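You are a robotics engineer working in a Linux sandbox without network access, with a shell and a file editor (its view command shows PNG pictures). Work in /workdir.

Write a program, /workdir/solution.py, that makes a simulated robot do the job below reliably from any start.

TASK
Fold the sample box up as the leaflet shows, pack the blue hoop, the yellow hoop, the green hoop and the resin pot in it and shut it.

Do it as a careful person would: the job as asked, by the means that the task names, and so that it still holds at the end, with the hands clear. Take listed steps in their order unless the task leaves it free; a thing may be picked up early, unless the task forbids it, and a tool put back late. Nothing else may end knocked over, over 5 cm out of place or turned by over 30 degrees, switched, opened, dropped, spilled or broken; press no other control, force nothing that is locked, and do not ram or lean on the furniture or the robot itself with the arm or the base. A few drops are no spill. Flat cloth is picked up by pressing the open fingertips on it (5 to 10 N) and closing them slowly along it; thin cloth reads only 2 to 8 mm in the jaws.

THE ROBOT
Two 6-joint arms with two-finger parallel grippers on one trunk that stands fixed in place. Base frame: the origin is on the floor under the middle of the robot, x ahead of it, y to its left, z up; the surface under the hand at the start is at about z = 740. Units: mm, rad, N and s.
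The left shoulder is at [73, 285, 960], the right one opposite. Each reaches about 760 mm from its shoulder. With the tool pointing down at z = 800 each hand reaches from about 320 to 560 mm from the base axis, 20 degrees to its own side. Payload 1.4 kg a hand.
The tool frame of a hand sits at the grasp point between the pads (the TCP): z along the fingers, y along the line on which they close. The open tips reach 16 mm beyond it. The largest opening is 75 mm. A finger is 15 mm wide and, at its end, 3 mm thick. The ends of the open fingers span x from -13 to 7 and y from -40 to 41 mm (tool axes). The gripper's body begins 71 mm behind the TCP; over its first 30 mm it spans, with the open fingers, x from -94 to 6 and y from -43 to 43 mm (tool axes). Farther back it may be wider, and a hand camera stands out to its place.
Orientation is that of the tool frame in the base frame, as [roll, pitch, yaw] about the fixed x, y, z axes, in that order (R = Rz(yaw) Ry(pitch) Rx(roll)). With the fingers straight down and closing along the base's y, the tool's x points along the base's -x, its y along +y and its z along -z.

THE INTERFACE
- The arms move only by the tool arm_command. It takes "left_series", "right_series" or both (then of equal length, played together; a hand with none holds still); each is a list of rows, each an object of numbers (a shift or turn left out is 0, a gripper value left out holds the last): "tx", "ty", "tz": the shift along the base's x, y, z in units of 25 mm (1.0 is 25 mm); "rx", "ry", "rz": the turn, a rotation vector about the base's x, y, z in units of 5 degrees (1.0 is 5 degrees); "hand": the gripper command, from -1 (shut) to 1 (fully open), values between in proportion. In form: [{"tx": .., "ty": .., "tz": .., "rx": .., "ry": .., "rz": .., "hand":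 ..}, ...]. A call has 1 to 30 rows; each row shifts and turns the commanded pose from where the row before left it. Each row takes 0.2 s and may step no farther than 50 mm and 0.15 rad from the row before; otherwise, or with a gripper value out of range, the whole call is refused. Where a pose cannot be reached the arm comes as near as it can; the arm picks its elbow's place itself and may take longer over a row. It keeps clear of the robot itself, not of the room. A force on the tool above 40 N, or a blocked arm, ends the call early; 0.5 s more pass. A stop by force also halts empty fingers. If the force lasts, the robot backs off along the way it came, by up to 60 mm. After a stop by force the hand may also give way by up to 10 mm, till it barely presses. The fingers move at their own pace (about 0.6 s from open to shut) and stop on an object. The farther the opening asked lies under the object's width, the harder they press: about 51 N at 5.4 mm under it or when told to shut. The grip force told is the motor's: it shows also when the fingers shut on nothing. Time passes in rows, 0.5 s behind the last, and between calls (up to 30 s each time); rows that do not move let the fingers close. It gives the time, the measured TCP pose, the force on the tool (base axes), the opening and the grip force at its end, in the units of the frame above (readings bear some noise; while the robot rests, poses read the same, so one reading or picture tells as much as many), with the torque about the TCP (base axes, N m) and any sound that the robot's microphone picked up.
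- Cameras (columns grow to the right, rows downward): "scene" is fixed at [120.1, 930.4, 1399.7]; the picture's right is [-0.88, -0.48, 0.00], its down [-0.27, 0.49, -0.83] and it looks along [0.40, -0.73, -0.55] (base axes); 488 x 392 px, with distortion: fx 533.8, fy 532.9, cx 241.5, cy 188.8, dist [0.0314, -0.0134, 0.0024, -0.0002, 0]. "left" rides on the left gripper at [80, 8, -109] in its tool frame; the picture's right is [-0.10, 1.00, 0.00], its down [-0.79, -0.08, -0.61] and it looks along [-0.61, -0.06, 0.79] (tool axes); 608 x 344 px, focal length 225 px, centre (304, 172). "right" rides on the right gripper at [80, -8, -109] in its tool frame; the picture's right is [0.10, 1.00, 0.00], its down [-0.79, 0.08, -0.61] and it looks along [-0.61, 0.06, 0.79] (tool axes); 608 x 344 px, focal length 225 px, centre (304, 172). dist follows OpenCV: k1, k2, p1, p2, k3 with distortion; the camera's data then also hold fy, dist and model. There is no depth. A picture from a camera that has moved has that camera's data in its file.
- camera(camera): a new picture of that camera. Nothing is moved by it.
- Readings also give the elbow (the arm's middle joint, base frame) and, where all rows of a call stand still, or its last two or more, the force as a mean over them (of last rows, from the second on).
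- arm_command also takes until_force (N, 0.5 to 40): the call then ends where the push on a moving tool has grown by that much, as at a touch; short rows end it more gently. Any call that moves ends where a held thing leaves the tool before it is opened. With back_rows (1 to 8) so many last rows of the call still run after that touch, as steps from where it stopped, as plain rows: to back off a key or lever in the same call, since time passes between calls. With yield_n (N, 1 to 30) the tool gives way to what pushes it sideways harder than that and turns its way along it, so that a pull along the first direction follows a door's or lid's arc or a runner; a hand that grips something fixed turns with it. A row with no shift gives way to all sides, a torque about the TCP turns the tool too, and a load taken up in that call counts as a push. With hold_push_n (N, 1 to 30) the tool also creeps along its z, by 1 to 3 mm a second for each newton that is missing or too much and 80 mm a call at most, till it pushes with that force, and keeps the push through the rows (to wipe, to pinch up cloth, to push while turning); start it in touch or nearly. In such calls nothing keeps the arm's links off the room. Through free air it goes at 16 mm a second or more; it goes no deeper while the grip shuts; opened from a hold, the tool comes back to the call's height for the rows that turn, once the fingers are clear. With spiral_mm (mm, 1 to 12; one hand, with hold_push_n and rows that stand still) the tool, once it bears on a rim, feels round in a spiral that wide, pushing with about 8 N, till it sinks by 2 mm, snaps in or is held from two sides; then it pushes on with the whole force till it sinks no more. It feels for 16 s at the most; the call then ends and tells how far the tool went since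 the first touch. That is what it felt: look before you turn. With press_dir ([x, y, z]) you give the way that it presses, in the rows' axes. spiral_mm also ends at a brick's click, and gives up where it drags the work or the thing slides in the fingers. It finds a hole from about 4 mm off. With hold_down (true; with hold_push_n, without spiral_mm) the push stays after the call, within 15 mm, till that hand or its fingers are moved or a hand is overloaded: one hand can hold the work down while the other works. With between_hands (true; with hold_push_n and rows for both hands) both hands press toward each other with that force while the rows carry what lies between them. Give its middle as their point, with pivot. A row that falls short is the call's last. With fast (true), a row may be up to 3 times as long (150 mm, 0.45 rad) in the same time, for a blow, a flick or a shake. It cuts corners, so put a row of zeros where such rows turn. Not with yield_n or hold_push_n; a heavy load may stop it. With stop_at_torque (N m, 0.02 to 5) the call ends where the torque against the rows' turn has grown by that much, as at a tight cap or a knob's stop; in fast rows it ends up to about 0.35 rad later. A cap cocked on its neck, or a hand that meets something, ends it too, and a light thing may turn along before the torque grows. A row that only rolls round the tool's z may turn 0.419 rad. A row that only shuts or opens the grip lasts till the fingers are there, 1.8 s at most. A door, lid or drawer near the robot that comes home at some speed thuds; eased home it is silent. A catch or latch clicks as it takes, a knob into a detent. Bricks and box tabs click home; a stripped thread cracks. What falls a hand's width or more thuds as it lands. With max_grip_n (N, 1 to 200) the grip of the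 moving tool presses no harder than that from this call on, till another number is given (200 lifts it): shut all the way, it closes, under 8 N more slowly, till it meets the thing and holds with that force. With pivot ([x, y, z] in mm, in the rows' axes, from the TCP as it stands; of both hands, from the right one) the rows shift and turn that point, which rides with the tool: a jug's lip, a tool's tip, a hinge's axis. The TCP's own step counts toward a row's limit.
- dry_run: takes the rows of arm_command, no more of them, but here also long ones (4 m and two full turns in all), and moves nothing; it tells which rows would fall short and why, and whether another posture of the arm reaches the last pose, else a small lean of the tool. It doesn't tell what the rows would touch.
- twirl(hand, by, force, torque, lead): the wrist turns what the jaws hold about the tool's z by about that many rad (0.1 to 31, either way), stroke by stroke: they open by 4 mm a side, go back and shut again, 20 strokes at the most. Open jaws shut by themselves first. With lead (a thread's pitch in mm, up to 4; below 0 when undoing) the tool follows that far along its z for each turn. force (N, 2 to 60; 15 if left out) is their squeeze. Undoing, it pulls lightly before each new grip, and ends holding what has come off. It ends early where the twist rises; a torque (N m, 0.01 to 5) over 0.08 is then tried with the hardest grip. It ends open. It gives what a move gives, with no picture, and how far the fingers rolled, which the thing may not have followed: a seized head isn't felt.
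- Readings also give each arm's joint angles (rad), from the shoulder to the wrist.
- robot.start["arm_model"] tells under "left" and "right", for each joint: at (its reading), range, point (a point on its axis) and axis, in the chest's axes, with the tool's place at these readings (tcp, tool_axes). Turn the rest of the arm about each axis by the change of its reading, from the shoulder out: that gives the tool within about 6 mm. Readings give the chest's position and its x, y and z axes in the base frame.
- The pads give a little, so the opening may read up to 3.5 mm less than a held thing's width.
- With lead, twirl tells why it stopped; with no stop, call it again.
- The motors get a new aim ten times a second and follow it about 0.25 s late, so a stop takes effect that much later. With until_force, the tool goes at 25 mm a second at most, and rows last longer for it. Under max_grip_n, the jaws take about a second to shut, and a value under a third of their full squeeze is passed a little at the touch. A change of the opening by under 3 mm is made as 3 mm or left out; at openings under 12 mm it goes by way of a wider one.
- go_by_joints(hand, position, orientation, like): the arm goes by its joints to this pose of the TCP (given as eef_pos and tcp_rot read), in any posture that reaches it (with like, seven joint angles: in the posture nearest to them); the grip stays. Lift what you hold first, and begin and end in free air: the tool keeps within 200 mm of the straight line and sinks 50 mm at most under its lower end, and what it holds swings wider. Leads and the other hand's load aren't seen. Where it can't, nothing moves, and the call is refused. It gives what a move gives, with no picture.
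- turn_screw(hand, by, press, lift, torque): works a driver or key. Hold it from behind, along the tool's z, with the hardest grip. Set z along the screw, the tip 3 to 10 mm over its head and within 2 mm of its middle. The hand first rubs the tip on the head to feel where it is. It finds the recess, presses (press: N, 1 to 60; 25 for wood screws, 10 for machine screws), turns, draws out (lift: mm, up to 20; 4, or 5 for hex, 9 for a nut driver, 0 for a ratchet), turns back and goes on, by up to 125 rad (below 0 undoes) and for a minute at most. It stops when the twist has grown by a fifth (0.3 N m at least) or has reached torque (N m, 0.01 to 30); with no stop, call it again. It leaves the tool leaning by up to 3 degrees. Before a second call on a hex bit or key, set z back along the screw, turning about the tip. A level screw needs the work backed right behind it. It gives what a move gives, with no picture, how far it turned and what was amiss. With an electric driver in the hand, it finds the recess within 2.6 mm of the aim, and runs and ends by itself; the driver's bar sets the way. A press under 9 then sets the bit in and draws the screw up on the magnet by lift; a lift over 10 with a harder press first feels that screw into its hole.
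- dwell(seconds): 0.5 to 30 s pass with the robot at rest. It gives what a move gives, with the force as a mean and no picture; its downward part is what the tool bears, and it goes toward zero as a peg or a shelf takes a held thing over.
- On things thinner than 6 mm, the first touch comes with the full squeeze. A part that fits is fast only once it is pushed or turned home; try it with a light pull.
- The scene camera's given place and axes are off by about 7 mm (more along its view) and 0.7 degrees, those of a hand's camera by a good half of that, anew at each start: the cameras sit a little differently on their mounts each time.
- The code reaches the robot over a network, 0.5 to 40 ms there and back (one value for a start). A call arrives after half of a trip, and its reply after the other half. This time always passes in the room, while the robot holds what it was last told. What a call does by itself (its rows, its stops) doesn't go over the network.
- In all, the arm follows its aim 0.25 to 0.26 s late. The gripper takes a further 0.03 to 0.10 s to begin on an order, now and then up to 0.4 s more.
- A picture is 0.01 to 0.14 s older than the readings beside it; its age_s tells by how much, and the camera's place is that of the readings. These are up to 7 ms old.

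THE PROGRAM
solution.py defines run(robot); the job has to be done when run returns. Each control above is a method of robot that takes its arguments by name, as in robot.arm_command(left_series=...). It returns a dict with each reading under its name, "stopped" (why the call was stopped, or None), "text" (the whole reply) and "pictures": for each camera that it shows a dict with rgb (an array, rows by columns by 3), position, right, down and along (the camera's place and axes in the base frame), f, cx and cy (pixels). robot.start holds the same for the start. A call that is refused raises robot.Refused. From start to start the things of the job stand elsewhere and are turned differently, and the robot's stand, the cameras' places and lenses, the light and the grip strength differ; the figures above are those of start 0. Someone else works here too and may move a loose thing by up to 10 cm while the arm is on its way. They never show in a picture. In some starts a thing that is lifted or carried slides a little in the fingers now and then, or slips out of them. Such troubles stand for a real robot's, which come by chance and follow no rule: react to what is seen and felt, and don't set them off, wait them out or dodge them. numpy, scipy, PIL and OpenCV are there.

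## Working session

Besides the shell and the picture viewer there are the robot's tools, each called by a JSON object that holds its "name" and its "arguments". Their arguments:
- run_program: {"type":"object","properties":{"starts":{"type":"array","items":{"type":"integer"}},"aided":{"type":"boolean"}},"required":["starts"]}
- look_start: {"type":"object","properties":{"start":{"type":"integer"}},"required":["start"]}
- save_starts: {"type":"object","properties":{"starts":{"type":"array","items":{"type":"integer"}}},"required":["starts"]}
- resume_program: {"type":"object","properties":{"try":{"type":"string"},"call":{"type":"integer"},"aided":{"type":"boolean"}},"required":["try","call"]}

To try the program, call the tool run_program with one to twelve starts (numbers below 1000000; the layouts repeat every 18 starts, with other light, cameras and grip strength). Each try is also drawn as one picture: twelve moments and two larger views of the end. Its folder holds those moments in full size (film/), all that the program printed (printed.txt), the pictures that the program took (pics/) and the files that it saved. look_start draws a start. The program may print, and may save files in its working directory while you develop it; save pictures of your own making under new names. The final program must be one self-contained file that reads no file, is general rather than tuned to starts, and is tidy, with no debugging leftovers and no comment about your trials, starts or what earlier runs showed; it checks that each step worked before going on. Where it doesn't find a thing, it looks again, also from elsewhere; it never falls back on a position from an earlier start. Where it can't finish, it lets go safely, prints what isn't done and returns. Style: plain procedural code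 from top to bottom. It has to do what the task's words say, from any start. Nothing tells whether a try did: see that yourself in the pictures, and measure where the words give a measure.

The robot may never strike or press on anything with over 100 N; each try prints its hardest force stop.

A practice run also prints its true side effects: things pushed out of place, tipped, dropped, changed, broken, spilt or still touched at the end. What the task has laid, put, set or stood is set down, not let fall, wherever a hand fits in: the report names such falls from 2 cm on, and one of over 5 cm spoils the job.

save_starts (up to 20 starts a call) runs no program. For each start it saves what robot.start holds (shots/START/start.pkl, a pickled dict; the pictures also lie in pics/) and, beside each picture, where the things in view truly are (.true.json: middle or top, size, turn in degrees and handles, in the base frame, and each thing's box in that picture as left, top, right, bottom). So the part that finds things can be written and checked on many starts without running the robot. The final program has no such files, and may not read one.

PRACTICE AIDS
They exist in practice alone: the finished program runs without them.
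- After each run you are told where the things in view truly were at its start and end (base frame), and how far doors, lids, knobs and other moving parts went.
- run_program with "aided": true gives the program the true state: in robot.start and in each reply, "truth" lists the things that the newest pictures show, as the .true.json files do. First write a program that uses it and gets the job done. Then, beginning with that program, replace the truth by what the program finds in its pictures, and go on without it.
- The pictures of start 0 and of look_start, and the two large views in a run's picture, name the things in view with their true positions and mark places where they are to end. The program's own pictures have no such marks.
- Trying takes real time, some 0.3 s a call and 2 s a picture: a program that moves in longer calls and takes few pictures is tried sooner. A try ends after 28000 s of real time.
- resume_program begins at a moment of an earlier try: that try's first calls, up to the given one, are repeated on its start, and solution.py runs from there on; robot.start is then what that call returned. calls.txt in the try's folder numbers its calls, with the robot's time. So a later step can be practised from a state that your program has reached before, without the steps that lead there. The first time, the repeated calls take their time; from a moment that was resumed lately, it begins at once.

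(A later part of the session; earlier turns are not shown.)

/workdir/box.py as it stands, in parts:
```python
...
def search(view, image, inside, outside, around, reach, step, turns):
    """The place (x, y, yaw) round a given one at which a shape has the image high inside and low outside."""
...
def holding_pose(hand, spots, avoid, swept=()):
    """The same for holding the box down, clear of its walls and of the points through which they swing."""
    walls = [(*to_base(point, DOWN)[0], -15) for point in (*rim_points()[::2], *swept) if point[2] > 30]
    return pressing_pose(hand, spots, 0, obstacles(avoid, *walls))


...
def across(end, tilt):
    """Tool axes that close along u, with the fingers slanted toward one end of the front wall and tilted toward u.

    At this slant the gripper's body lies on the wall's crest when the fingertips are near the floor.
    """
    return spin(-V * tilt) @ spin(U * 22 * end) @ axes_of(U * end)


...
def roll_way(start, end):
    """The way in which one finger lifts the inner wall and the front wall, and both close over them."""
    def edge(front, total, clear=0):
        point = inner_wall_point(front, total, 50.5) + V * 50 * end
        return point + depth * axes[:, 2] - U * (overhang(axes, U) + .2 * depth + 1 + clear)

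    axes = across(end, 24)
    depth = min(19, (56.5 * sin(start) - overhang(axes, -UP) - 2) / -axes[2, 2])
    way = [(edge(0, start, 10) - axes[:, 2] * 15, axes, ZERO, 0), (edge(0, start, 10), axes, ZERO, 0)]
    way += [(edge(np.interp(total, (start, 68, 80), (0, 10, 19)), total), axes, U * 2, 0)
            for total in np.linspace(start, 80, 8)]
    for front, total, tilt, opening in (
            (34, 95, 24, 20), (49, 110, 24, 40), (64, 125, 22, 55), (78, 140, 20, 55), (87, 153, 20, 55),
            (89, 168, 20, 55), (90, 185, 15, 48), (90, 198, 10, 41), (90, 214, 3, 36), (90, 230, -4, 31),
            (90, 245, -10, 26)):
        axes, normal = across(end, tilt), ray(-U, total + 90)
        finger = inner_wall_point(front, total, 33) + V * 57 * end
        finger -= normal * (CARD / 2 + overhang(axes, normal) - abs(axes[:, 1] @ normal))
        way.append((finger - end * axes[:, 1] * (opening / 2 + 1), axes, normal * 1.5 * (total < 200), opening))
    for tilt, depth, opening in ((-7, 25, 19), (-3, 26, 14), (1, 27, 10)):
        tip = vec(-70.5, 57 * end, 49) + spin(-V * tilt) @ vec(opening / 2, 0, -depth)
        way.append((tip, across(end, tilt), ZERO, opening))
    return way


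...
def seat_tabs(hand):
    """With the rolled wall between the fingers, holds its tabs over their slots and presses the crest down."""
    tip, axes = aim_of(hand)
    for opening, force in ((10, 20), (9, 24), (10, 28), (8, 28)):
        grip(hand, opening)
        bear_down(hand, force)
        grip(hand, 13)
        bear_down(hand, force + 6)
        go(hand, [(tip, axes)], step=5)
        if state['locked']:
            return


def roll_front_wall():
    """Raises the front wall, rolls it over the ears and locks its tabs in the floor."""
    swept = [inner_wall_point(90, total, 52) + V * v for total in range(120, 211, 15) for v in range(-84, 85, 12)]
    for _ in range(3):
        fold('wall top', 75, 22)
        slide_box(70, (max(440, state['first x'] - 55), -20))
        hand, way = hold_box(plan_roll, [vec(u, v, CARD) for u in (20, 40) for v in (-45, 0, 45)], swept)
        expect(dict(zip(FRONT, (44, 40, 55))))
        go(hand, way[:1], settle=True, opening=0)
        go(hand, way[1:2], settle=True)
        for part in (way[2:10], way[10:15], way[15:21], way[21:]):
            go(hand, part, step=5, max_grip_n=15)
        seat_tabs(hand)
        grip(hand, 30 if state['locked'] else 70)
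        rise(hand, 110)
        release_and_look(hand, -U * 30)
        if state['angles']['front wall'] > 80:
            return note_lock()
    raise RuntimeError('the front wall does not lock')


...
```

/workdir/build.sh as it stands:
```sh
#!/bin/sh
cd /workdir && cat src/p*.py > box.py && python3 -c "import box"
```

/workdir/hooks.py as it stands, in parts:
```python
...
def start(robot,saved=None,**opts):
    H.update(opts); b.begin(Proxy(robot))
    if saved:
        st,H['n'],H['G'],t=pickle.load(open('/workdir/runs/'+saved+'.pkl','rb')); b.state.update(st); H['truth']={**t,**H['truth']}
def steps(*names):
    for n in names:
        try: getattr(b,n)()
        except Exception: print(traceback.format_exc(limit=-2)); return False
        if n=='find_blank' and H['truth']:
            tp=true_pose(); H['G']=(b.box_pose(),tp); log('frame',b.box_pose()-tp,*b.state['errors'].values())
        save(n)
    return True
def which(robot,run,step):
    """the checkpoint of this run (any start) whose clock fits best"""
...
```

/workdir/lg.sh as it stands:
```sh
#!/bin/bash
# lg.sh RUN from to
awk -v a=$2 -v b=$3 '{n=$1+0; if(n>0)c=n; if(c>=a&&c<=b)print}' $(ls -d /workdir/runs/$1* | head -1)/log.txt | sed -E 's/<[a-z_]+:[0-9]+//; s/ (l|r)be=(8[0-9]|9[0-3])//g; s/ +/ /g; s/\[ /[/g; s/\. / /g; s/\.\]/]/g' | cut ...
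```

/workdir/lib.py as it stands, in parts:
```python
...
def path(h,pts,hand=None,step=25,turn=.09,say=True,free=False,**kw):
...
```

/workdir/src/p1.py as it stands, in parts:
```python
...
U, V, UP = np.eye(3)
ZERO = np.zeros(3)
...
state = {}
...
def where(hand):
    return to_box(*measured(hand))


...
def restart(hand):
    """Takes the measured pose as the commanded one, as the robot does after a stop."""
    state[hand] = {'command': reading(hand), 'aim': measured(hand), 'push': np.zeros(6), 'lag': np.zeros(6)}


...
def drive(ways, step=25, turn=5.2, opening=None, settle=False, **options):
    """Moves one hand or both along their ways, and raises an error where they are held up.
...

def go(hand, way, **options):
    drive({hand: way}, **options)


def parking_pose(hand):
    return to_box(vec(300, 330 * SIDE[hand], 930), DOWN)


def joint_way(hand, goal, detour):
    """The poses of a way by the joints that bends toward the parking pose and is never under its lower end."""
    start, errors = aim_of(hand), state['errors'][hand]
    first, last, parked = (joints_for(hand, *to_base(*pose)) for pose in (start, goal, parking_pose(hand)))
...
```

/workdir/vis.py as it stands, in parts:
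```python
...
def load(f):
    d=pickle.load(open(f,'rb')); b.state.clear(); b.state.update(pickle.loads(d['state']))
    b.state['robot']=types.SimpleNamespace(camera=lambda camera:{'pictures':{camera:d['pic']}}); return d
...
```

```bash
cd /workdir && ./lg.sh 086_start0 317 372 230
```

```text
318 620s travel:318 L 14 [-183.8 -51.5 75 ] e [-2.6 2.1 -1.1] F [1 1 -0] o49.6 g0 | iw=3 lfe=86 ls=80.7 rfe=90 rs=82.7 wt=24 
319 623s travel:318 R 14 [20 -45 75] e [1.3 -2 0.6] F [-2 -1 0] o0.0 g40 | iw=3 lfe=86 ls=80.7 rfe=90 rs=82.7 wt=24 
320 624s touch:342 R 5 [20 -45 13.7] e [-1 1 -0.3] F [-0 -0 0] o0.0 g40 | iw=3 lfe=86 ls=80.7 rfe=90 rs=82.7 wt=24 
321 626s touch:343 R 5 [20 -45 -0.3] e [-0.7 2.6 3.8] F [3 0 2] o0.0 g39 | iw=3 lfe=86 ls=80.6 rbe=73 rfe=90 rs=82.8 wt=24 
322 628s press:1108 R 5 [20 -45 3.4] e [-1.1 0.1 -5.5] F [1 -3 24] o0.0 g39 | iw=3 lfe=86 ls=80.6 rbe=70 rfe=90 rs=82.8 wt=24 
323 629s roll_front_wall:1347 L 3 [-183.8 -51.5 24 ] e [-4.6 2.5 -3 ] F [-0 0 1] o0.0 g35 r [1 -3 24] | iw=3 lfe=86 ls=80.6 rbe=70 rfe=90 rs=82.8 wt=24 
324 630s roll_front_wall:1348 L 1 [-178.1 -57.1 11.3] e [1.3 -1.5 1.1] F [-1 1 1] o0.0 g36 r [1 -3 24] | iw=3 lfe=86 ls=80.6 rbe=70 rfe=90 rs=82.8 wt=24 
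325 634s roll_front_wall:1350 L 17 [-125.4 -57.1 57.1] e [-0.9 -3 2.1] F [-3 -0 -2] o0.0 g35 r [1 -3 22] | fw=22 iw=11 lfe=86 ls=80.6 rbe=70 rfe=90 rs=82.8 wt=54 
326 637s roll_front_wall:1350 L 15 [-64.9 -57 61.2] e [-3 -2.8 1.5] F [-4 2 3] o54.6 g0 r [0 -3 24] | fw=92 iw=14 lfe=99 ls=80.7 rbe=70 rfe=102 rs=82.6 wt=48 
327 640s roll_front_wall:1350 L 13 [-59.5 -57 24.9] e [0.9 -7.9 14 ] F [-2 4 11] o33.8 g11 r [0 -3 25] | fw=91 iw=90 lfe=93 ls=84.1 rbe=69 rfe=93 rs=84.1 wt=39 
328 642s roll_front_wall:1350 L 4 [-65 -57 22.1] e [2.1 -8.4 12.4] F [-4 2 8] o26.0 g10 r [1 -3 23] | fw=89 iw=99 lfe=90 ls=84.9 rbe=69 rfe=90 rs=84.9 wt=41 tab(-33.3,17.0) 
329 643s grip:207 L 1 [-65 -57 22.1] e [-0.9 -8.5 12 ] F [-4 4 12] o17.8 g34 r [2 -3 24] | fw=90 iw=110 lfe=90 ls=85.8 rbe=69 rfe=90 rs=85.8 wt=44 tab(-42.2,10.4) 
330 645s bear_down:1323 L 1 [-65 -57 20.6] e [-5.4 -9.3 13.9] F [-0 -0 3] o9.6 g9 r [1 -2 7] | fw=90 iw=121 lfe=90 ls=87.7 rbe=68 rfe=90 rs=87.7 wt=55 tab(-60.0,3.9) stopped in row 1 (left hand): the held thing left the tool; the 
331 646s bear_down:1323 L 1 [-70.4 -66.3 31.2] e [-0.5 -0.6 2.6] F [-3 5 10] o9.6 g8 r [0 -2 6] | fw=90 iw=120 lfe=90 ls=87.7 rbe=68 rfe=90 rs=87.7 wt=56 tab(-60.5,3.8) 
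332 646s bear_down:1323 L 1 [-70.4 -66.3 29.2] e [-0.8 -0.8 4.1] F [-0 6 11] o9.4 g9 r [1 -1 5] | fw=90 iw=120 lfe=90 ls=87.8 rbe=68 rfe=90 rs=87.7 wt=57 tab(-60.9,3.7) 
333 647s bear_down:1323 L 1 [-70.4 -66.3 27.5] e [-1 -1.3 4.8] F [-2 6 12] o9.4 g8 r [0 -1 6] | fw=90 iw=120 lfe=90 ls=87.8 rbe=68 rfe=90 rs=87.8 wt=58 tab(-61.4,3.6) 
334 648s bear_down:1323 L 1 [-70.4 -66.3 25.8] e [-0.9 -1.8 5.1] F [-2 5 12] o9.2 g8 r [1 -1 5] | fw=90 iw=120 lfe=90 ls=87.8 rbe=68 rfe=90 rs=87.8 wt=58 tab(-61.8,3.5) 
335 648s bear_down:1323 L 1 [-70.4 -66.3 24.2] e [-1.3 -2.5 5.2] F [-2 5 10] o9.2 g7 r [1 -1 5] | fw=90 iw=120 lfe=90 ls=87.8 rbe=68 rfe=90 rs=87.8 wt=59 tab(-62.2,3.4) 
336 649s bear_down:1323 L 1 [-70.4 -66.3 22.2] e [-1.2 -3.3 5.7] F [-3 4 10] o9.2 g7 r [0 -1 5] | fw=90 iw=120 lfe=90 ls=87.9 rbe=68 rfe=90 rs=87.9 wt=60 tab(-62.4,3.4) 
337 650s bear_down:1323 L 1 [-70.4 -66.3 20.2] e [-1.3 -3.4 6.1] F [-1 5 13] o9.0 g6 r [1 0 4] | fw=90 iw=119 lfe=90 ls=87.9 rbe=68 rfe=90 rs=87.9 wt=60 tab(-62.3,3.4) 
338 651s bear_down:1323 L 1 [-70.4 -66.3 18.8] e [-1.4 -3.3 7.1] F [-4 4 19] o9.0 g6 r [2 -1 4] | fw=90 iw=119 lfe=90 ls=87.9 rbe=68 rfe=90 rs=87.9 wt=60 tab(-62.5,3.3) 
339 651s bear_down:1323 L 1 [-70.4 -66.3 17.8] e [-1.4 -3.3 8 ] F [-3 4 19] o9.0 g5 r [1 -2 5] | fw=90 iw=119 lfe=90 ls=88.0 rbe=68 rfe=90 rs=88.0 wt=61 tab(-62.6,3.3) 
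340 653s grip:207 L 1 [-70.4 -66.3 17.8] e [0.2 -1.8 4.6] F [-4 -0 17] o12.6 g0 r [0 -1 4] | fw=90 iw=107 lfe=90 ls=88.3 rbe=68 rfe=90 rs=88.3 wt=68 tab(-58.6,2.6) 
341 653s bear_down:1323 L 1 [-70.4 -66.3 16 ] e [0.3 -1.3 5.9] F [-5 -1 22] o12.6 g0 r [0 -1 4] | fw=91 iw=107 lfe=91 ls=88.3 rbe=68 rfe=90 rs=88.3 wt=69 tab(-58.7,2.5) 
342 654s bear_down:1323 L 1 [-70.4 -66.3 15 ] e [-0.1 -1.5 7 ] F [-3 -1 23] o12.6 g0 r [1 -1 4] | fw=91 iw=107 lfe=91 ls=88.3 rbe=68 rfe=90 rs=88.3 wt=69 tab(-58.7,2.5) 
343 655s bear_down:1323 L 1 [-70.4 -66.3 14 ] e [-0.3 -1.5 7.8] F [-3 -1 25] o12.6 g0 r [0 -1 4] | fw=91 iw=107 lfe=91 ls=88.3 rbe=68 rfe=90 rs=88.3 wt=69 tab(-58.6,2.5) 
344 656s bear_down:1323 L 1 [-70.4 -66.3 13 ] e [-0 -1.3 8.1] F [-6 -0 30] o12.4 g0 r [0 0 4] | fw=91 iw=107 lfe=91 ls=88.3 rbe=68 rfe=90 rs=88.3 wt=69 tab(-58.6,2.5) 
345 657s seat_tabs:1334 L 3 [-65 -57 22.1] e [-2.4 -1.7 -0.3] F [0 -2 0] o13.2 g2 r [-0 -0 4] | fw=90 iw=112 lfe=90 ls=87.9 rbe=67 rfe=90 rs=88.0 wt=61 tab(-57.3,3.7) 
346 659s grip:207 L 1 [-65 -57 22.1] e [-3.4 -0.9 -0.2] F [2 -2 0] o8.8 g12 r [1 1 2] | fw=90 iw=118 lfe=90 ls=88.0 rbe=67 rfe=90 rs=88.0 wt=61 tab(-62.7,3.2) 
347 660s bear_down:1323 L 1 [-65 -57 18.1] e [-3.6 -1.8 1 ] F [-1 2 8] o8.8 g12 r [-0 0 2] | fw=90 iw=118 lfe=90 ls=88.0 rbe=68 rfe=90 rs=88.0 wt=62 tab(-62.8,3.2) 
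348 661s bear_down:1323 L 1 [-65 -57 14.8] e [-3.6 -2.7 1.8] F [-2 1 8] o9.2 g4 r [0 1 2] | fw=90 iw=118 lfe=90 ls=88.0 rbe=69 rfe=90 rs=88.0 wt=61 tab(-62.7,3.2) 
349 662s bear_down:1323 L 1 [-65 -57 11.5] e [-3.9 -3 3.8] F [-2 1 17] o9.2 g5 r [1 0 2] | fw=90 iw=116 lfe=90 ls=88.1 rbe=69 rfe=90 rs=88.1 wt=64 tab(-62.7,3.0) 
350 662s bear_down:1323 L 1 [-65 -57 10] e [-3.8 -2.5 4.8] F [-4 1 18] o9.2 g5 r [0 0 3] | fw=90 iw=113 lfe=90 ls=88.2 rbe=69 rfe=90 rs=88.2 wt=67 tab(-62.7,2.6) 
351 663s bear_down:1323 L 1 [-65 -57 8.8] e [-4.1 -2.6 5.4] F [-2 1 20] o9.4 g5 r [1 -1 2] | fw=90 iw=109 lfe=90 ls=88.4 rbe=69 rfe=90 rs=88.4 wt=71 tab(-62.7,2.2) 
352 664s bear_down:1323 L 1 [-65 -57 7.8] e [-3.9 -2.2 5.8] F [-4 1 20] o9.4 g6 r [1 1 2] | fw=90 iw=104 lfe=90 ls=88.7 rbe=69 rfe=90 rs=88.7 wt=76 tab(-62.7,1.6) 
353 665s bear_down:1323 L 1 [-65 -57 6.8] e [-3.7 -2 6.3] F [-4 0 21] o9.4 g6 r [1 1 4] | fw=90 iw=101 lfe=90 ls=88.8 rbe=69 rfe=90 rs=88.8 wt=80 tab(-62.8,1.2) heard: click, click 
354 666s grip:207 L 1 [-65 -57 6.8] e [-3.5 -0.5 3.4] F [-6 -2 21] o12.8 g0 r [0 0 3] | fw=91 iw=99 lfe=90 ls=88.9 rbe=69 rfe=90 rs=88.9 wt=80 tab(-61.6,1.1) 
355 667s seat_tabs:1334 L 4 [-65 -57 22.1] e [-1 1.4 -3.7] F [1 -0 -1] o13.4 g0 r [-0 -0 4] | fw=90 iw=99 lfe=90 ls=88.9 rbe=68 rfe=90 rs=88.9 wt=80 tab(-61.5,1.2) 
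356 668s grip:207 L 1 [-65 -57 22.1] e [-2.1 1.5 -2.6] F [1 0 -1] o30.4 g0 r [0 -0 3] | fw=90 iw=99 lfe=90 ls=88.9 rbe=68 rfe=90 rs=88.9 wt=80 tab(-61.5,1.2) 
357 670s rise:324 L 4 [-65 -57 110] e [2.8 1.3 -2.7] F [-1 -0 -1] o30.4 g0 r [-0 -0 4] | fw=90 iw=99 lfe=90 ls=88.9 rbe=68 rfe=90 rs=88.9 wt=80 tab(-61.5,1.2) 
358 672s let_go:350 R 10 [20.2 -39.5 75 ] e [-4.4 21.5 24.1] F [1 1 -0] o0.0 g39 | fw=90 iw=99 lfe=90 ls=88.9 rbe=70 rfe=90 rs=88.9 wt=80 tab(-61.5,1.2) 
359 673s rise:324 R 2 [20.2 -39.5 110 ] e [-5 8.8 9.5] F [-0 1 -1] o0.0 g39 | fw=90 iw=99 lfe=90 ls=88.9 rbe=70 rfe=90 rs=88.9 wt=80 tab(-61.5,1.2) 
360 676s travel:318 R 14 [4.6 -423 190 ] e [-3.6 4.5 8.9] F [2 0 1] o0.0 g39 | fw=90 iw=99 lfe=90 ls=88.9 rbe=70 rfe=90 rs=88.9 wt=80 tab(-61.5,1.2) 
361 678s travel:318 L 3 [-32.4 25.2 145.6] e [3.8 1.3 -2.9] F [-1 1 -0] o30.4 g0 | fw=90 iw=99 lfe=90 ls=88.9 rbe=70 rfe=90 rs=88.9 wt=80 tab(-61.5,1.2) 
362 LOOK l observe:858 True 217 1.00 [439.8 74.5 -20.6] err [-2.1 -1.5 -0.4] wt=90/80 iw=90/99/70
SAVED roll_front_wall call 362 04:16 678s [439.8 74.5 -20.6] fw=90 iw=99 lfe=90 ls=88.9 rbe=70 rfe=90 rs=88.9 wt=80
CHOOSE carry:1052 2 right (-1, -25, 1, 0)
363 681s travel:318 L 15 [-220.7 190 190 ] e [-3.2 -1.3 0.3] F [1 0 -0] o30.4 g0 | fw=90 iw=99 lfe=90 ls=88.9 rbe=70 rfe=90 rs=88.9 wt=80 tab(-61.5,1.2) 
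364 684s travel:318 R 11 [-25 -86.5 75 ] e [2.5 2.2 1.6] F [-1 -2 0] o40.0 g0 | fw=90 iw=99 lfe=90 ls=88.9 rbe=70 rfe=90 rs=88.9 wt=80 tab(-61.5,1.2) 
365 685s carry:1056 R 4 [-25 -86.5 29 ] e [0.7 -0.4 0.2] F [-0 -1 1] o40.0 g0 | fw=90 iw=99 lfe=90 ls=88.9 rbe=70 rfe=90 rs=88.9 wt=80 tab(-61.5,1.2) 
366 688s grip:207 R 1 [-25 -86.5 29 ] e [1.5 1.7 -1.2] F [0 0 1] o2.4 g20 | fw=90 iw=99 lfe=90 ls=88.9 rbe=70 rfe=90 rs=89.4 wt=80 tab(-61.5,1.2) 
367 695s carry:1058 R 30 [53 -107.8 29 ] e [0.8 0.5 1.2] F [-1 -2 -0] o2.4 g20 | bw=1 fw=90 iw=99 lfe=90 ls=88.9 rbe=70 rfe=90 rs=90.5 wt=80 tab(-61.5,1.2) 
368 696s grip:207 R 1 [53 -107.8 29 ] e [-0.2 -0.9 1.3] F [-2 -2 0] o35.6 g0 | fw=90 iw=99 lfe=90 ls=88.9 rbe=70 rfe=90 rs=90.5 wt=80 tab(-61.5,1.2) 
369 697s carry:1060 R 3 [53 -107.8 79 ] e [2.3 0.3 -0.2] F [-0 -0 -0] o35.6 g0 | fw=90 iw=99 lfe=90 ls=88.9 rbe=70 rfe=90 rs=90.5 wt=80 tab(-61.5,1.2) 
370 699s travel:318 R 9 [39.4 22.9 185.6] e [0.1 2.4 -2.8] F [3 -1 0] o35.6 g0 | fw=90 iw=99 lfe=90 ls=88.9 rbe=70 rfe=90 rs=90.5 wt=80 tab(-61.5,1.2) 
371 LOOK r observe:858 True 214 1.00 [368.4 -16.7 89.2] err [2.8 -0 0.4] wt=90/80 iw=90/99
SAVED bring_lid_within_reach call 371 04:16 699s [368.4 -16.7 89.2] fw=90 iw=99 lfe=90 ls=88.9 rbe=70 rfe=90 rs=90.5 wt=80
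```

```bash
cd /workdir && python3 - <<'EOF'
import re
def sub(f,a,b,n=1):
    s=open(f).read(); assert s.count(a)>=1,(f,a); open(f,'w').write(s.replace(a,b,n))
sub('src/p1.py','''        released = re.search(r'row (\\d+).*left the tool', stop)
''','''            elif stop:
                renew_push(hand)
        released = re.search(r'row (\\d+).*left the tool', stop)
''')
sub('src/p1.py','''def go(hand, way, **options):
    drive({hand: way}, **options)
''','''def go(hand, way, **options):
    drive({hand: way}, **options)


def renew_push(hand):
    """Makes a resting hand press again where a stop of the other one has ended its push."""
    push = state[hand]['push'][:3]
    if push @ (push / 2 + state['reply'][hand + '_wrist_force']) > 0:
        restart(hand)
        go(hand, [(*where(hand), push @ state['box'][1])])
''')
sub('src/p5.py',"axes, normal * 1.5 * (total < 200), opening))","axes, normal * np.interp(total, (140, 185), (1.5, 7)),\n                    opening))")
sub('src/p5.py',"way.append((tip, across(end, tilt), ZERO, opening))","way.append((tip, across(end, tilt), -UP * (opening - 10) / 3, opening))")
sub('src/p5.py',"((10, 20), (9, 24), (10, 28), (8, 28))","((9, 24), (9, 26), (10, 28), (8, 28))")
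sub('src/p5.py',"for u in (20, 40) for v in (-45, 0, 45)]","for u in (20, 40) for v in (-45, -22, 0, 22, 45)]")
sub('src/p4.py',"DOWN)[0], -15) for point","DOWN)[0], -8) for point")
EOF
./build.sh && cat > solution.py <<'EOF'
import sys; sys.path.insert(0,'/workdir')
from hooks import *
from box import *
def run(robot):
    start(robot,saved=which(robot,'086','bring_lid_within_reach'),cheat=True)
    steps('fold_ears','raise_wings_and_flap')
EOF
ls runs/073_start1/pics | head -40; cat runs/086_start0/calls.txt | tail -3; ls shots | head -30; cat shots/0/pics/*right.true.json 2>/dev/null | head -c 3000; ls shots/0 shots/0/pics
```

```text
000_left.json
000_left.png
000_right.json
000_right.png
000_scene.json
000_scene.png
003_left.json
003_left.png
006_left.json
006_left.png
008_left.json
008_left.png
011_left.json
011_left.png
013_left.json
013_left.png
018_left.json
018_left.png
020_left.json
020_left.png
023_left.json
023_left.png
025_left.json
025_left.png
030_right.json
030_right.png
033_right.json
033_right.png
035_right.json
035_right.png
038_right.json
038_right.png
040_right.json
040_right.png
043_right.json
043_right.png
045_right.json
045_right.png
048_right.json
048_right.png
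369 696.8 s arm_command
370 699.2 s arm_command
371 699.2 s camera
0
1
10
11
12
13
14
15
16
17
2
3
4
5
6
7
8
9
{"time_s": 0.0, "things": [{"name": "sample box", "centre": [375.0, 17.0, 741.0], "size": [173.0, 138.0, 3.0], "yaw": -80.0, "tilt": 0, "foot_top_z": [740.0, 743.0], "box": [396, 78, 529, 158]}, {"name": "blue hoop", "centre": [428.0, -212.0, 758.0], "size": [40.0, 40.0, 20.0], "yaw": 169.0, "tilt": 0, "foot_top_z": [748.0, 768.0], "box": [308, 131, 332, 157]}, {"name": "sample box inside", "top": [377.0, 17.0, 743.0], "size": [146.0, 101.0], "yaw": -80.0}, {"name": "yellow hoop", "centre": [350.0, -197.0, 758.0], "size": [32.0, 32.0, 20.0], "yaw": 169.0, "tilt": 0, "foot_top_z": [748.0, 768.0], "box": [326, 89, 349, 115]}, {"name": "green hoop", "centre": [413.0, -295.0, 758.0], "size": [32.0, 32.0, 20.0], "yaw": 169.0, "tilt": 0, "foot_top_z": [748.0, 768.0], "box": [262, 122, 282, 144]}, {"name": "resin pot", "centre": [334.0, -280.0, 759.0], "size": [40.0, 40.0, 22.0], "yaw": 169.0, "tilt": 0, "foot_top_z": [748.0, 770.0], "box": [268, 71, 297, 104]}, {"name": "sample box front wall", "centre": [283.0, 1.0, 741.0], "moves": "turns", "axis": [-0.17, 0.99, 0.0], "pivot": [307.0, 5.0, 741.0], "now": -0.0, "shut_open": [90.0, 0.0], "box": [414, 41, 552, 87]}, {"name": "sample box wall top", "centre": [256.0, -3.0, 741.0], "moves": "turns", "axis": [-0.17, 0.99, 0.0], "pivot": [260.0, -3.0, 741.0], "now": -0.0, "shut_open": [90.0, 0.0], "box": [425, 36, 552, 52]}, {"name": "sample box inner wall", "centre": [230.0, -8.0, 741.0], "handles": [[214.0, -11.0, 741.0]], "moves": "turns", "axis": [-0.17, 0.99, 0.0], "pivot": [253.0, -4.0, 741.0], "now": -0.0, "shut_open": [90.0, 0.0], "box": [426, 0, 571, 47]}, {"name": "sample box left front ear", "centre": [263.0, 110.0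, 741.0], "handles": [[242.0, 97.0, 741.0]], "moves": "turns", "axis": [-0.17, 0.99, 0.0], "pivot": [292.0, 116.0, 741.0], "now": -0.0, "shut_open": [90.0, 0.0], "box": [530, 32, 582, 80]}, {"name": "sample box right front ear", "centre": [300.0, -108.0, 741.0], "handles": [[277.0, -108.0, 741.0]], "moves": "turns", "axis": [-0.17, 0.99, 0.0], "pivot": [329.0, -104.0, 741.0], "now": -0.0, "shut_open": [90.0, 0.0], "box": [384, 45, 422, 91]}, {"name": "sample board", "centre": [381.0, -246.0, 744.0], "size": [160.0, 170.0, 8.0], "yaw": 169.0, "tilt": 0, "foot_top_z": [740.0, 748.0], "box": [245, 46, 373, 162]}, {"name": "sample box left side", "centre": [357.0, 126.0, 741.0], "moves": "turns", "axis": [0.99, 0.17, 0.0], "pivot": [361.0, 102.0, 741.0], "now": 0.0, "shut_open": [90.0, 0.0], "box": [488, 76, 561, 150]}, {"name": "sample box right side", "centre": [394.0, -92.0, 741.0], "moves": "turns", "axis": [-0.99, -0.17, 0.0], "pivot": [390.0, -68.0, 741.0], "now": 0.0, "shut_open": [90.0, 0.0], "box": [371, 88, 414, 158]}, {"name": "sample box back wall", "centre": [467.0, 33.0, 741.0], "moves": "turns", "axis": [0.17, -0.99, 0.0], "pivot": [443.0, 29.0, 741.0], "now": -0.0, "shut_open": [90.0, 0.0], "box": [391, 151, 487, 176]}, {"name": "sample box left back ear", "centre": [448.0, 1shots/0:
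pics
start.pkl

shots/0/pics:
000_left.json
000_left.png
000_left.true.json
000_right.json
000_right.png
000_right.true.json
000_scene.json
000_scene.png
000_scene.true.json
```

{"name": "resume_program", "arguments": {"try": "086_start0", "call": 371, "aided": true}}

```text
start 0: the program ran to its end; ended at 985 s after 168 calls; force stops 0; side effects: none; picture: runs/087_start0/film.png
truly, at the start (base frame, mm): sample box middle [375.0, 17.0, 741.0], turned -80.0 degrees; blue hoop middle [428.0, -212.0, 758.0], turned 169.0 degrees; sample box inside top [377.0, 17.0, 743.0], turned -80.0 degrees; yellow hoop middle [350.0, -197.0, 758.0], turned 169.0 degrees; green hoop middle [413.0, -295.0, 758.0], turned 169.0 degrees; resin pot middle [334.0, -280.0, 759.0], turned 169.0 degrees; sample box front wall middle [283.0, 1.0, 741.0], turned to -0.0 degrees (shut 90.0, open 0.0); sample box wall top middle [256.0, -3.0, 741.0], turned to -0.0 degrees (shut 90.0, open 0.0); sample box inner wall middle [230.0, -8.0, 741.0], turned to -0.0 degrees (shut 90.0, open 0.0); sample box left front ear middle [263.0, 110.0, 741.0], turned to -0.0 degrees (shut 90.0, open 0.0); sample box right front ear middle [300.0, -108.0, 741.0], turned to -0.0 degrees (shut 90.0, open 0.0); sample board middle [381.0, -246.0, 744.0], turned 169.0 degrees; sample box left side middle [357.0, 126.0, 741.0], turned to 0.0 degrees (shut 90.0, open 0.0); sample box right side middle [394.0, -92.0, 741.0], turned to 0.0 degrees (shut 90.0, open 0.0); sample box back wall middle [467.0, 33.0, 741.0], turned to -0.0 degrees (shut 90.0, open 0.0); sample box left back ear middle [448.0, 141.0, 741.0], turned to 0.0 degrees (shut 90.0, open 0.0)
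truly, at the end (base frame, mm): sample box middle [339.0, -33.0, 741.0], turned -4.0 degrees; blue hoop middle [428.0, -216.0, 758.0], turned 171.0 degrees; sample box inside top [339.0, -31.0, 743.0], turned -4.0 degrees; yellow hoop middle [349.0, -202.0, 758.0], turned 171.0 degrees; green hoop middle [414.0, -298.0, 758.0], turned 171.0 degrees; resin pot middle [335.0, -285.0, 759.0], turned 171.0 degrees; sample box lid flap middle [359.0, 222.0, 758.0], turned to 56.4 degrees (shut 90.0, open 0.0); sample box lid middle [353.0, 148.0, 742.0], turned to 0.1 degrees (shut 90.0, open 0.0); sample box right lid wing middle [434.0, 144.0, 760.0], turned to 93.2 degrees (shut 90.0, open 0.0); sample box left lid wing middle [274.0, 157.0, 759.0], turned to 96.5 degrees (shut 90.0, open 0.0); sample box back wall middle [346.0, 60.0, 741.0], turned to -0.0 degrees (shut 90.0, open 0.0); sample box right back ear middle [403.0, 28.0, 765.0], turned to 89.2 degrees (shut 90.0, open 0.0); sample box left back ear middle [284.0, 40.0, 766.0], turned to 83.6 degrees (shut 90.0, open 0.0); sample board middle [382.0, -251.0, 744.0], turned 171.0 degrees; sample box right side middle [425.0, -40.0, 766.0], turned to 91.1 degrees (shut 90.0, open 0.0); sample box left side middle [252.0, -26.0, 766.0], turned to 88.8 degrees (shut 90.0, open 0.0)
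truly, parts that move: sample box front wall turns from 90 (shut) to 0 (open) degrees: -0 at the start, -0 to 91.7 on the way, 89.5 at the end; sample box wall top turns from 90 (shut) to 0 (open) degrees: -0 at the start, -0 to 80.5 on the way, 80.3 at the end; sample box inner wall turns from 90 (shut) to 0 (open) degrees: -0 at the start, -0 to 120.7 on the way, 98.7 at the end; sample box left front ear turns from 90 (shut) to 0 (open) degrees: -0 at the start, -0 to 98.8 on the way, 89.6 at the end; sample box right front ear turns from 90 (shut) to 0 (open) degrees: -0 at the start, -0 to 102.2 on the way, 89.6 at the end; sample box left side turns from 90 (shut) to 0 (open) degrees: 0 at the start, 0 to 89.6 on the way, 88.8 at the end; sample box right side turns from 90 (shut) to 0 (open) degrees: 0 at the start, 0 to 91.2 on the way, 91.1 at the end; sample box back wall turns from 90 (shut) to 0 (open) degrees: -0 at the start, -0.2 to 1.2 on the way, -0 at the end
resume (np.float64(6.713680759938928), '086_start0/bring_lid_within_reach')
SAVED fold_ears call 390 04:57 742s [358.1 -30.1  82.4] fw=90 iw=99 lbe=84 lfe=90 ls=89 rbe=89 rfe=90 rs=91 wt=80
418 LOOK l observe:868<fold:1002 True 206 0.98 [354.2 -30.9  81.7] err [-3.4 -0.2 -0.1] lw=37/39
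459 LOOK l observe:868<fold:1002 True 208 0.98 [357.9 -32.6  81.7] err [-3.6  1.1 -0.1] rw=11/13
472 LOOK l observe:868<fold:1002 True 219 0.98 [353.5 -34.7  83.8] err [-3.1  1.   0. ] rw=34/36
513 LOOK l observe:868<fold:1002 True 157 1.00 [347.3 -33.5  85.1] err [-4.2  2.1  0.3] lf=23/22
526 LOOK l observe:868<fold:1002 True 160 1.00 [347.1 -34.6  84.9] err [-5.4  1.1  0.1] lf=39/38
539 LOOK l observe:868<fold:1002 True 161 1.00 [348.3 -32.4  85.1] err [-4.3  0.3 -0.7] lf=57/56
SAVED raise_wings_and_flap call 539 05:03 984s [348.3 -32.4  85.1] fw=90 iw=99 lbe=84 lfe=90 lw=96 ls=89 lf=56 rbe=89 rfe=90 rw=93 rs=91 wt=80
```

```bash
cd /workdir && ./lg.sh 087_start0 371 392 210 | sed -E 's/fw=90 iw=99 lfe=90 //'; grep -c . runs/087_start0/log.txt; grep CHOOSE runs/087_start0/log.txt; ls runs/073_start1/pics | tail -30 | grep png | head -5; grep -n "find_board\|SAVED" runs/073_start1/log.txt | head
```

```text
372 705s travel:328 R 22 [-314.2 63.7 190 ] e [0.7 -2.3 1.2] F [-0 -1 1] o35.6 g0 | ls=89 rbe=70 rfe=90 rs=90 wt=80 tab(-61.5,1.2) 
373 708s travel:328 L 14 [119.5 -123.9 75 ] e [-0.3 2 1 ] F [1 3 -1] o50.4 g0 | ls=89 rbe=70 rfe=90 rs=90 wt=80 tab(-61.5,1.2) 
374 710s travel:328 R 8 [-93 20 75] e [-1.2 4.6 -0.9] F [-0 1 0] o0.0 g40 | ls=89 rbe=70 rfe=90 rs=90 wt=80 tab(-61.5,1.2) 
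375 712s touch:352 R 5 [-93 20 12.3] e [0.8 -0.5 0.5] F [-1 -0 0] o0.0 g39 | ls=89 rbe=70 rfe=90 rs=90 wt=80 tab(-61.5,1.2) 
376 714s touch:353 R 5 [-93 20 -1.7] e [0.9 -0.6 0.4] F [-1 1 1] o0.0 g40 | ls=89 rbe=70 rfe=90 rs=90 wt=80 tab(-61.5,1.2) 
377 715s press:1118 R 5 [-93 20 -1.2] e [-1.4 1.9 -3.9] F [-3 3 27] o0.0 g39 | ls=89 rbe=70 rfe=90 rs=90 wt=80 tab(-61.5,1.2) 
378 716s travel:328 L 1 [126.4 -131 75 ] e [-1 -0.1 1.4] F [1 2 0] o56.4 g0 r [-3 4 28] | ls=89 rbe=70 rfe=90 rs=90 wt=80 tab(-61.5,1.2) 
379 718s sweep_ear:1252 L 4 [119.5 -126.9 27.3] e [-1.8 -0.6 1.1] F [-1 0 1] o56.4 g0 r [-3 3 26] | ls=89 rbe=70 rfe=90 rs=90 wt=80 tab(-61.5,1.2) 
380 721s sweep_ear:1253 L 15 [73.7 -84.6 32.3] e [-3.2 -4.8 0.9] F [3 3 1] o56.4 g0 r [-3 2 27] | ls=89 rbe=98 rfe=90 rs=90 wt=80 tab(-61.5,1.2) 
381 724s sweep_ear:1254 L 12 [36.1 -84.2 31.4] e [4.1 -3 0.5] F [3 2 0] o10.6 g0 r [-3 3 28] | ls=89 rbe=160 rfe=90 rs=91 wt=80 tab(-61.6,1.2) 
382 728s sweep_ear:1256 L 14 [96.4 -76.4 31.2] e [1.9 -1.7 -1.6] F [-2 -2 -1] o42.4 g0 r [-3 3 28] | ls=89 rfe=90 rs=91 wt=80 tab(-61.6,1.2) 
383 730s sweep_ear:1258 L 11 [24.5 -76 31.3] e [1.6 -0.5 -0.8] F [-0 -0 1] o42.4 g0 r [-4 3 27] | ls=89 rfe=90 rs=91 wt=80 tab(-61.6,1.2) 
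384 733s sweep_ear:1259 L 11 [24.5 -72 31.3] e [2.6 0.5 -0.1] F [2 2 -0] o42.4 g0 r [-3 3 28] | ls=89 rfe=90 rs=91 wt=80 tab(-61.6,1.2) 
385 734s sweep_ear:1260 L 4 [24.5 -72 76.3] e [2.1 -0.8 -2.2] F [0 -0 -0] o42.4 g0 r [-3 4 28] | ls=89 rfe=90 rs=91 wt=80 tab(-61.6,1.2) 
386 737s let_go:360 R 10 [-93.7 22.1 75 ] e [3.6 -2.2 0.8] F [-0 -0 -1] o0.0 g39 | ls=89 rfe=90 rs=91 wt=80 tab(-61.6,1.2) 
387 738s rise:334 R 2 [-93.7 22.1 110 ] e [0.8 -1.5 -0.5] F [0 -0 -2] o0.0 g40 | ls=89 rfe=90 rs=91 wt=80 tab(-61.6,1.2) 
388 740s travel:328 R 7 [-314.2 63.7 190 ] e [-0.1 -3.6 -0.4] F [0 0 -0] o0.0 g39 | ls=89 rfe=90 rs=91 wt=80 tab(-61.6,1.2) 
389 742s travel:328 L 8 [32.2 -12.3 145.7] e [1.1 -1 -1.9] F [-2 -1 -1] o42.4 g0 | ls=89 rfe=90 rs=91 wt=80 tab(-61.6,1.2) 
390 LOOK l observe:868 True 222 1.00 [358.1 -30.1 82.4] err [0.6 0.6 -0.4]/89
SAVED fold_ears call 390 04:57 742s [358.1 -30.1 82.4] ls=89 rfe=90 rs=91 wt=80
CHOOSE fold:997 4 left (-1, 25, 0)
391 745s travel:328 L 9 [191.4 48.9 150 ] e [3.8 -1 -0 ] F [-0 -2 0] o75.0 g0 | ls=89 rfe=90 rs=91 wt=80 tab(-61.6,1.2) 
392 LOOK l observe:868 True 203 0.98 [355.9 -31.2 82.3] err [-1.6 -0.5 -0.5]
177
CHOOSE plan_ear:1228<<lambda>:1271 44 left (np.float64(69.94757904212042), -1, 0, 90)
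CHOOSE plan_ear:1232<<lambda>:1271 10 left (-1, -10)
CHOOSE plan_ear:1228<<lambda>:1271 50 right (np.float64(69.94757904212042), -1, -20, 90)
CHOOSE plan_ear:1232<<lambda>:1271 1075 right (1, 10)
CHOOSE fold:997<raise_wings_and_flap:1016 4 left (-1, 25, 0)
CHOOSE fold:997<raise_wings_and_flap:1016 0 left (1, 15, 0)
CHOOSE fold:997<raise_wings_and_flap:1017 0 left (1, 15, 0)
058_right.png
062_left.png
078_left.png
093_left.png
110_left.png
26:SAVED find_blank call 42 02:22 83s [433.1 184.3  -6.6] 
29:SAVED find_board call 46 02:23 88s [433.1 184.3  -6.6] 
130:SAVED raise_sides call 144 02:27 237s [433.  203.1  -8.3] ls=67 rs=65
140:SAVED bring_front_within_reach call 152 02:27 252s [421.7 127.4 -19.3] ls=67 rs=64
```

View /workdir/runs/087_start0/film.png

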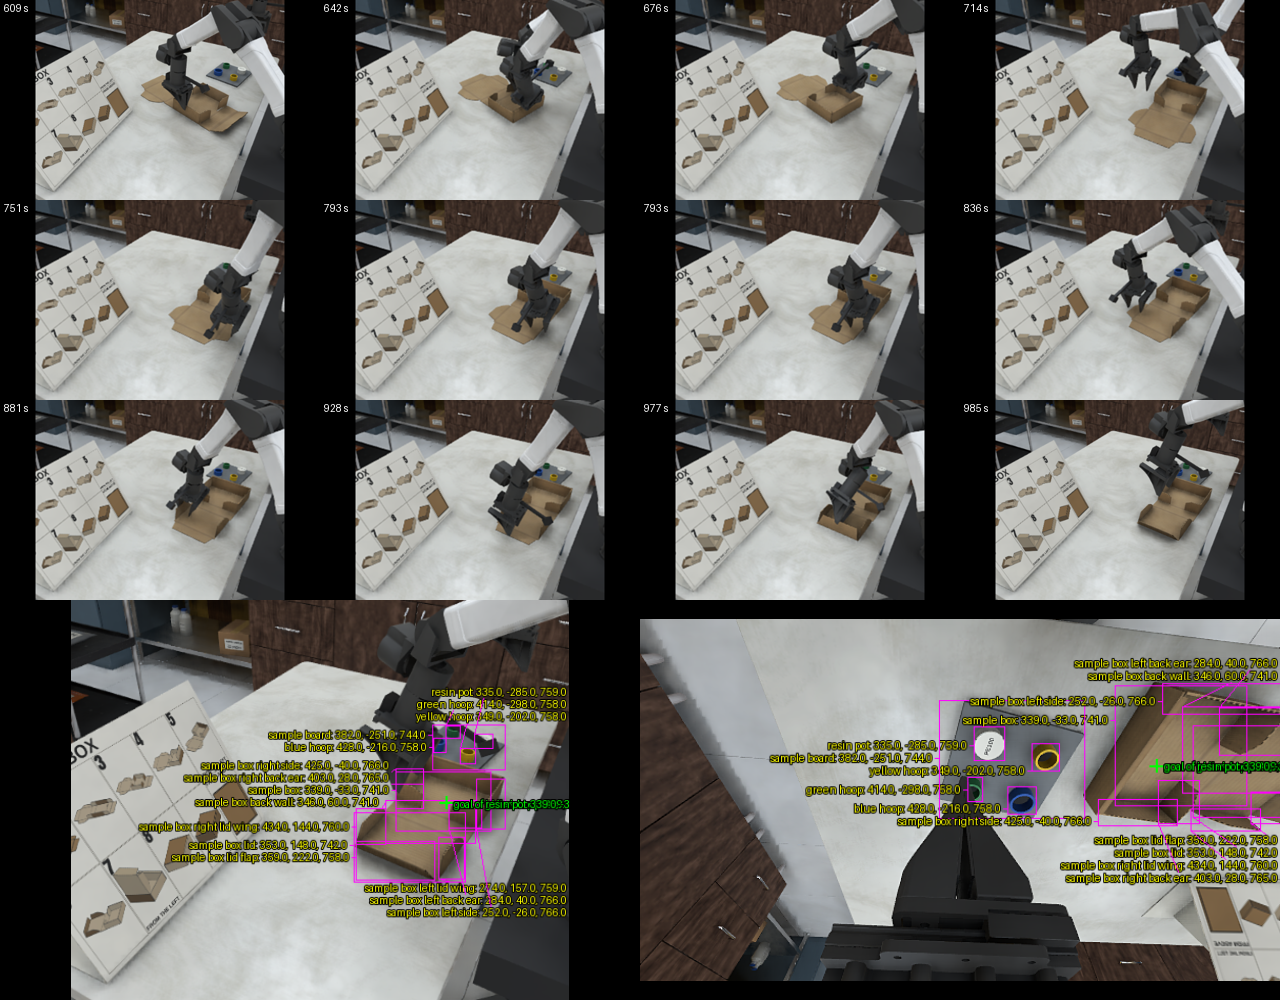

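```bash
cd /workdir && ls runs/*/pics/04[3-6]_right.png 2>/dev/null | head -40; python3 - <<'EOF'
import cv2,glob,numpy as np
fs=[]
for r in ('073_start1','073_start3','073_start16','074_start0','072_start0','075_start3'):
    import re
    try: t=open(f'runs/{r}/log.txt').read()
    except: continue
    m=re.search(r'SAVED find_board call (\d+)',t)
    if m:
        f=sorted(x for x in glob.glob(f'runs/{r}/pics/*_right.png') if int(x.split('/')[-1][:3])<=int(m[1])+3)[-1]; fs.append(f)
print(fs)
ims=[cv2.imread(f) for f in fs][:4]
while len(ims)<4: ims.append(ims[0]*0)
cv2.imwrite('v/a.png',np.vstack([np.hstack(ims[:2]),np.hstack(ims[2:4])]))
import json
for s in range(18):
    T=json.load(open(f'shots/{s}/pics/000_scene.true.json'))['things']+json.load(open(f'shots/{s}/pics/000_right.true.json'))['things']
    d={t['name']:t for t in T}
    print(s,*[(n.split()[0],d[n]['centre'][:2],d[n]['size'][0],d[n]['size'][2]) for n in ('blue hoop','yellow hoop','green hoop','resin pot') if n in d],d['sample board']['centre'][:2] if 'sample board' in d else None, d['sample box']['centre'][:2], [n for n in d if not n.startswith('sample') and 'hoop' not in n and 'pot' not in n])
EOF
```

```text
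runs/004_start0/pics/043_right.png
runs/004_start0/pics/046_right.png
runs/004_start14/pics/043_right.png
runs/004_start14/pics/046_right.png
runs/066_start0/pics/044_right.png
runs/067_start0/pics/044_right.png
runs/067_start16/pics/044_right.png
runs/067_start3/pics/043_right.png
runs/067_start3/pics/046_right.png
runs/073_start1/pics/043_right.png
runs/073_start1/pics/045_right.png
runs/073_start16/pics/044_right.png
runs/073_start3/pics/043_right.png
runs/073_start3/pics/046_right.png
['runs/073_start1/pics/048_right.png', 'runs/073_start3/pics/048_right.png', 'runs/073_start16/pics/047_right.png']
0 ('blue', [428.0, -212.0], 40.0, 20.0) ('yellow', [350.0, -197.0], 32.0, 20.0) ('green', [413.0, -295.0], 32.0, 20.0) ('resin', [334.0, -280.0], 40.0, 22.0) [381.0, -246.0] [375.0, 17.0] []
1 ('blue', [488.0, -95.0], 40.0, 20.0) ('yellow', [455.0, -168.0], 32.0, 20.0) ('green', [564.0, -130.0], 32.0, 20.0) ('resin', [531.0, -202.0], 40.0, 22.0) None [420.0, 187.0] []
2 ('blue', [232.0, -150.0], 40.0, 20.0) ('yellow', [312.0, -151.0], 32.0, 20.0) ('green', [233.0, -66.0], 32.0, 20.0) ('resin', [313.0, -67.0], 40.0, 22.0) [272.0, -108.0] [311.0, 146.0] []
3 ('blue', [422.0, -115.0], 40.0, 20.0) ('yellow', [457.0, -187.0], 32.0, 20.0) ('green', [498.0, -78.0], 32.0, 20.0) ('resin', [533.0, -150.0], 40.0, 22.0) [477.0, -133.0] [456.0, 174.0] []
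4 ('blue', [453.0, -250.0], 40.0, 20.0) ('yellow', [384.0, -210.0], 32.0, 20.0) ('green', [411.0, -323.0], 32.0, 20.0) ('resin', [342.0, -282.0], 40.0, 22.0) [398.0, -266.0] [332.0, 39.0] []
5 ('blue', [384.0, -147.0], 40.0, 20.0) ('yellow', [335.0, -210.0], 32.0, 20.0) ('green', [450.0, -198.0], 32.0, 20.0) ('resin', [401.0, -261.0], 40.0, 22.0) [393.0, -204.0] [360.0, 105.0] []
6 ('blue', [388.0, -141.0], 40.0, 20.0) ('yellow', [381.0, -62.0], 32.0, 20.0) ('green', [304.0, -148.0], 32.0, 20.0) ('resin', [297.0, -69.0], 40.0, 22.0) None [258.0, 192.0] []
7 ('blue', [457.0, -110.0], 40.0, 20.0) ('yellow', [377.0, -122.0], 32.0, 20.0) ('green', [469.0, -194.0], 32.0, 20.0) ('resin', [389.0, -205.0], 40.0, 22.0) [423.0, -158.0] [411.0, 194.0] []
8 ('blue', [511.0, -202.0], 40.0, 20.0) ('yellow', [587.0, -178.0], 32.0, 20.0) ('green', [486.0, -122.0], 32.0, 20.0) ('resin', [562.0, -98.0], 40.0, 22.0) None [473.0, 239.0] []
9 ('blue', [447.0, -202.0], 40.0, 20.0) ('yellow', [526.0, -185.0], 32.0, 20.0) ('green', [430.0, -120.0], 32.0, 20.0) ('resin', [508.0, -103.0], 40.0, 22.0) None [417.0, 118.0] []
10 ('blue', [388.0, -216.0], 40.0, 20.0) ('yellow', [375.0, -137.0], 32.0, 20.0) ('green', [305.0, -229.0], 32.0, 20.0) ('resin', [292.0, -150.0], 40.0, 22.0) [340.0, -183.0] [343.0, 108.0] []
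11 ('blue', [315.0, -189.0], 40.0, 20.0) ('yellow', [239.0, -217.0], 32.0, 20.0) ('green', [344.0, -268.0], 32.0, 20.0) ('resin', [268.0, -296.0], 40.0, 22.0) [292.0, -243.0] [323.0, 63.0] []
12 ('blue', [313.0, -209.0], 40.0, 20.0) ('yellow', [382.0, -168.0], 32.0, 20.0) ('green', [271.0, -136.0], 32.0, 20.0) ('resin', [340.0, -96.0], 40.0, 22.0) [327.0, -152.0] [316.0, 181.0] []
13 ('blue', [343.0, -93.0], 40.0, 20.0) ('yellow', [373.0, -167.0], 32.0, 20.0) ('green', [421.0, -61.0], 32.0, 20.0) ('resin', [451.0, -136.0], 40.0, 22.0) [397.0, -114.0] [451.0, 137.0] []
14 ('blue', [335.0, -201.0], 40.0, 20.0) ('yellow', [394.0, -255.0], 32.0, 20.0) ('green', [392.0, -139.0], 32.0, 20.0) ('resin', [451.0, -194.0], 40.0, 22.0) [393.0, -197.0] [459.0, 78.0] []
15 ('blue', [343.0, -118.0], 40.0, 20.0) ('yellow', [280.0, -167.0], 32.0, 20.0) ('green', [394.0, -184.0], 32.0, 20.0) ('resin', [331.0, -234.0], 40.0, 22.0) [337.0, -176.0] [352.0, 97.0] []
16 ('blue', [473.0, -126.0], 40.0, 20.0) ('yellow', [438.0, -198.0], 32.0, 20.0) ('green', [548.0, -163.0], 32.0, 20.0) ('resin', [513.0, -235.0], 40.0, 22.0) None [495.0, 138.0] []
17 ('blue', [343.0, -266.0], 40.0, 20.0) ('yellow', [405.0, -316.0], 32.0, 20.0) ('green', [395.0, -200.0], 32.0, 20.0) ('resin', [457.0, -250.0], 40.0, 22.0) [400.0, -258.0] [396.0, 63.0] []
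```

View /workdir/v/a.png

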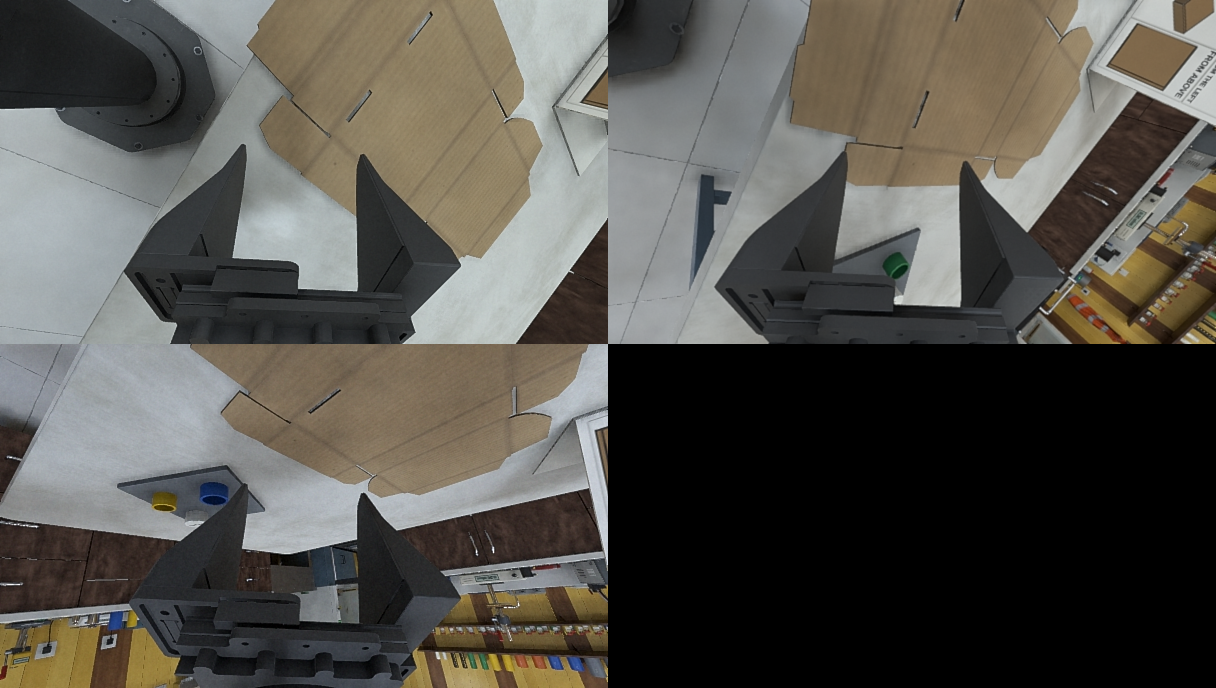

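```bash
cd /workdir && for r in 073_start1 073_start3 073_start16; do ls runs/$r/pics | grep right.png | tr '\n' ' '; echo; done; python3 - <<'EOF'
import cv2,glob,numpy as np
fs=[]
for r in ('073_start1','073_start3','073_start16'):
    f=sorted(x for x in glob.glob(f'runs/{r}/pics/*_right.png') if 52<=int(x.split('/')[-1][:3])<=61)[-1]; fs.append(f)
fs.append('shots/0/pics/000_right.png')
print(fs)
ims=[cv2.imread(f) for f in fs][:4]
cv2.imwrite('v/a.png',np.vstack([np.hstack(ims[:2]),np.hstack(ims[2:4])]))
EOF
```

```text
000_right.png 030_right.png 033_right.png 035_right.png 038_right.png 040_right.png 043_right.png 045_right.png 048_right.png 050_right.png 055_right.png 058_right.png 219_right.png 238_right.png 257_right.png 
000_right.png 028_right.png 031_right.png 033_right.png 036_right.png 038_right.png 041_right.png 043_right.png 046_right.png 048_right.png 053_right.png 056_right.png 218_right.png 
000_right.png 029_right.png 032_right.png 034_right.png 037_right.png 039_right.png 042_right.png 044_right.png 047_right.png 049_right.png 054_right.png 057_right.png 233_right.png 307_right.png 347_right.png 350_right.png 363_right.png 377_right.png 390_right.png 404_right.png 
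['runs/073_start1/pics/058_right.png', 'runs/073_start3/pics/056_right.png', 'runs/073_start16/pics/057_right.png', 'shots/0/pics/000_right.png']
```

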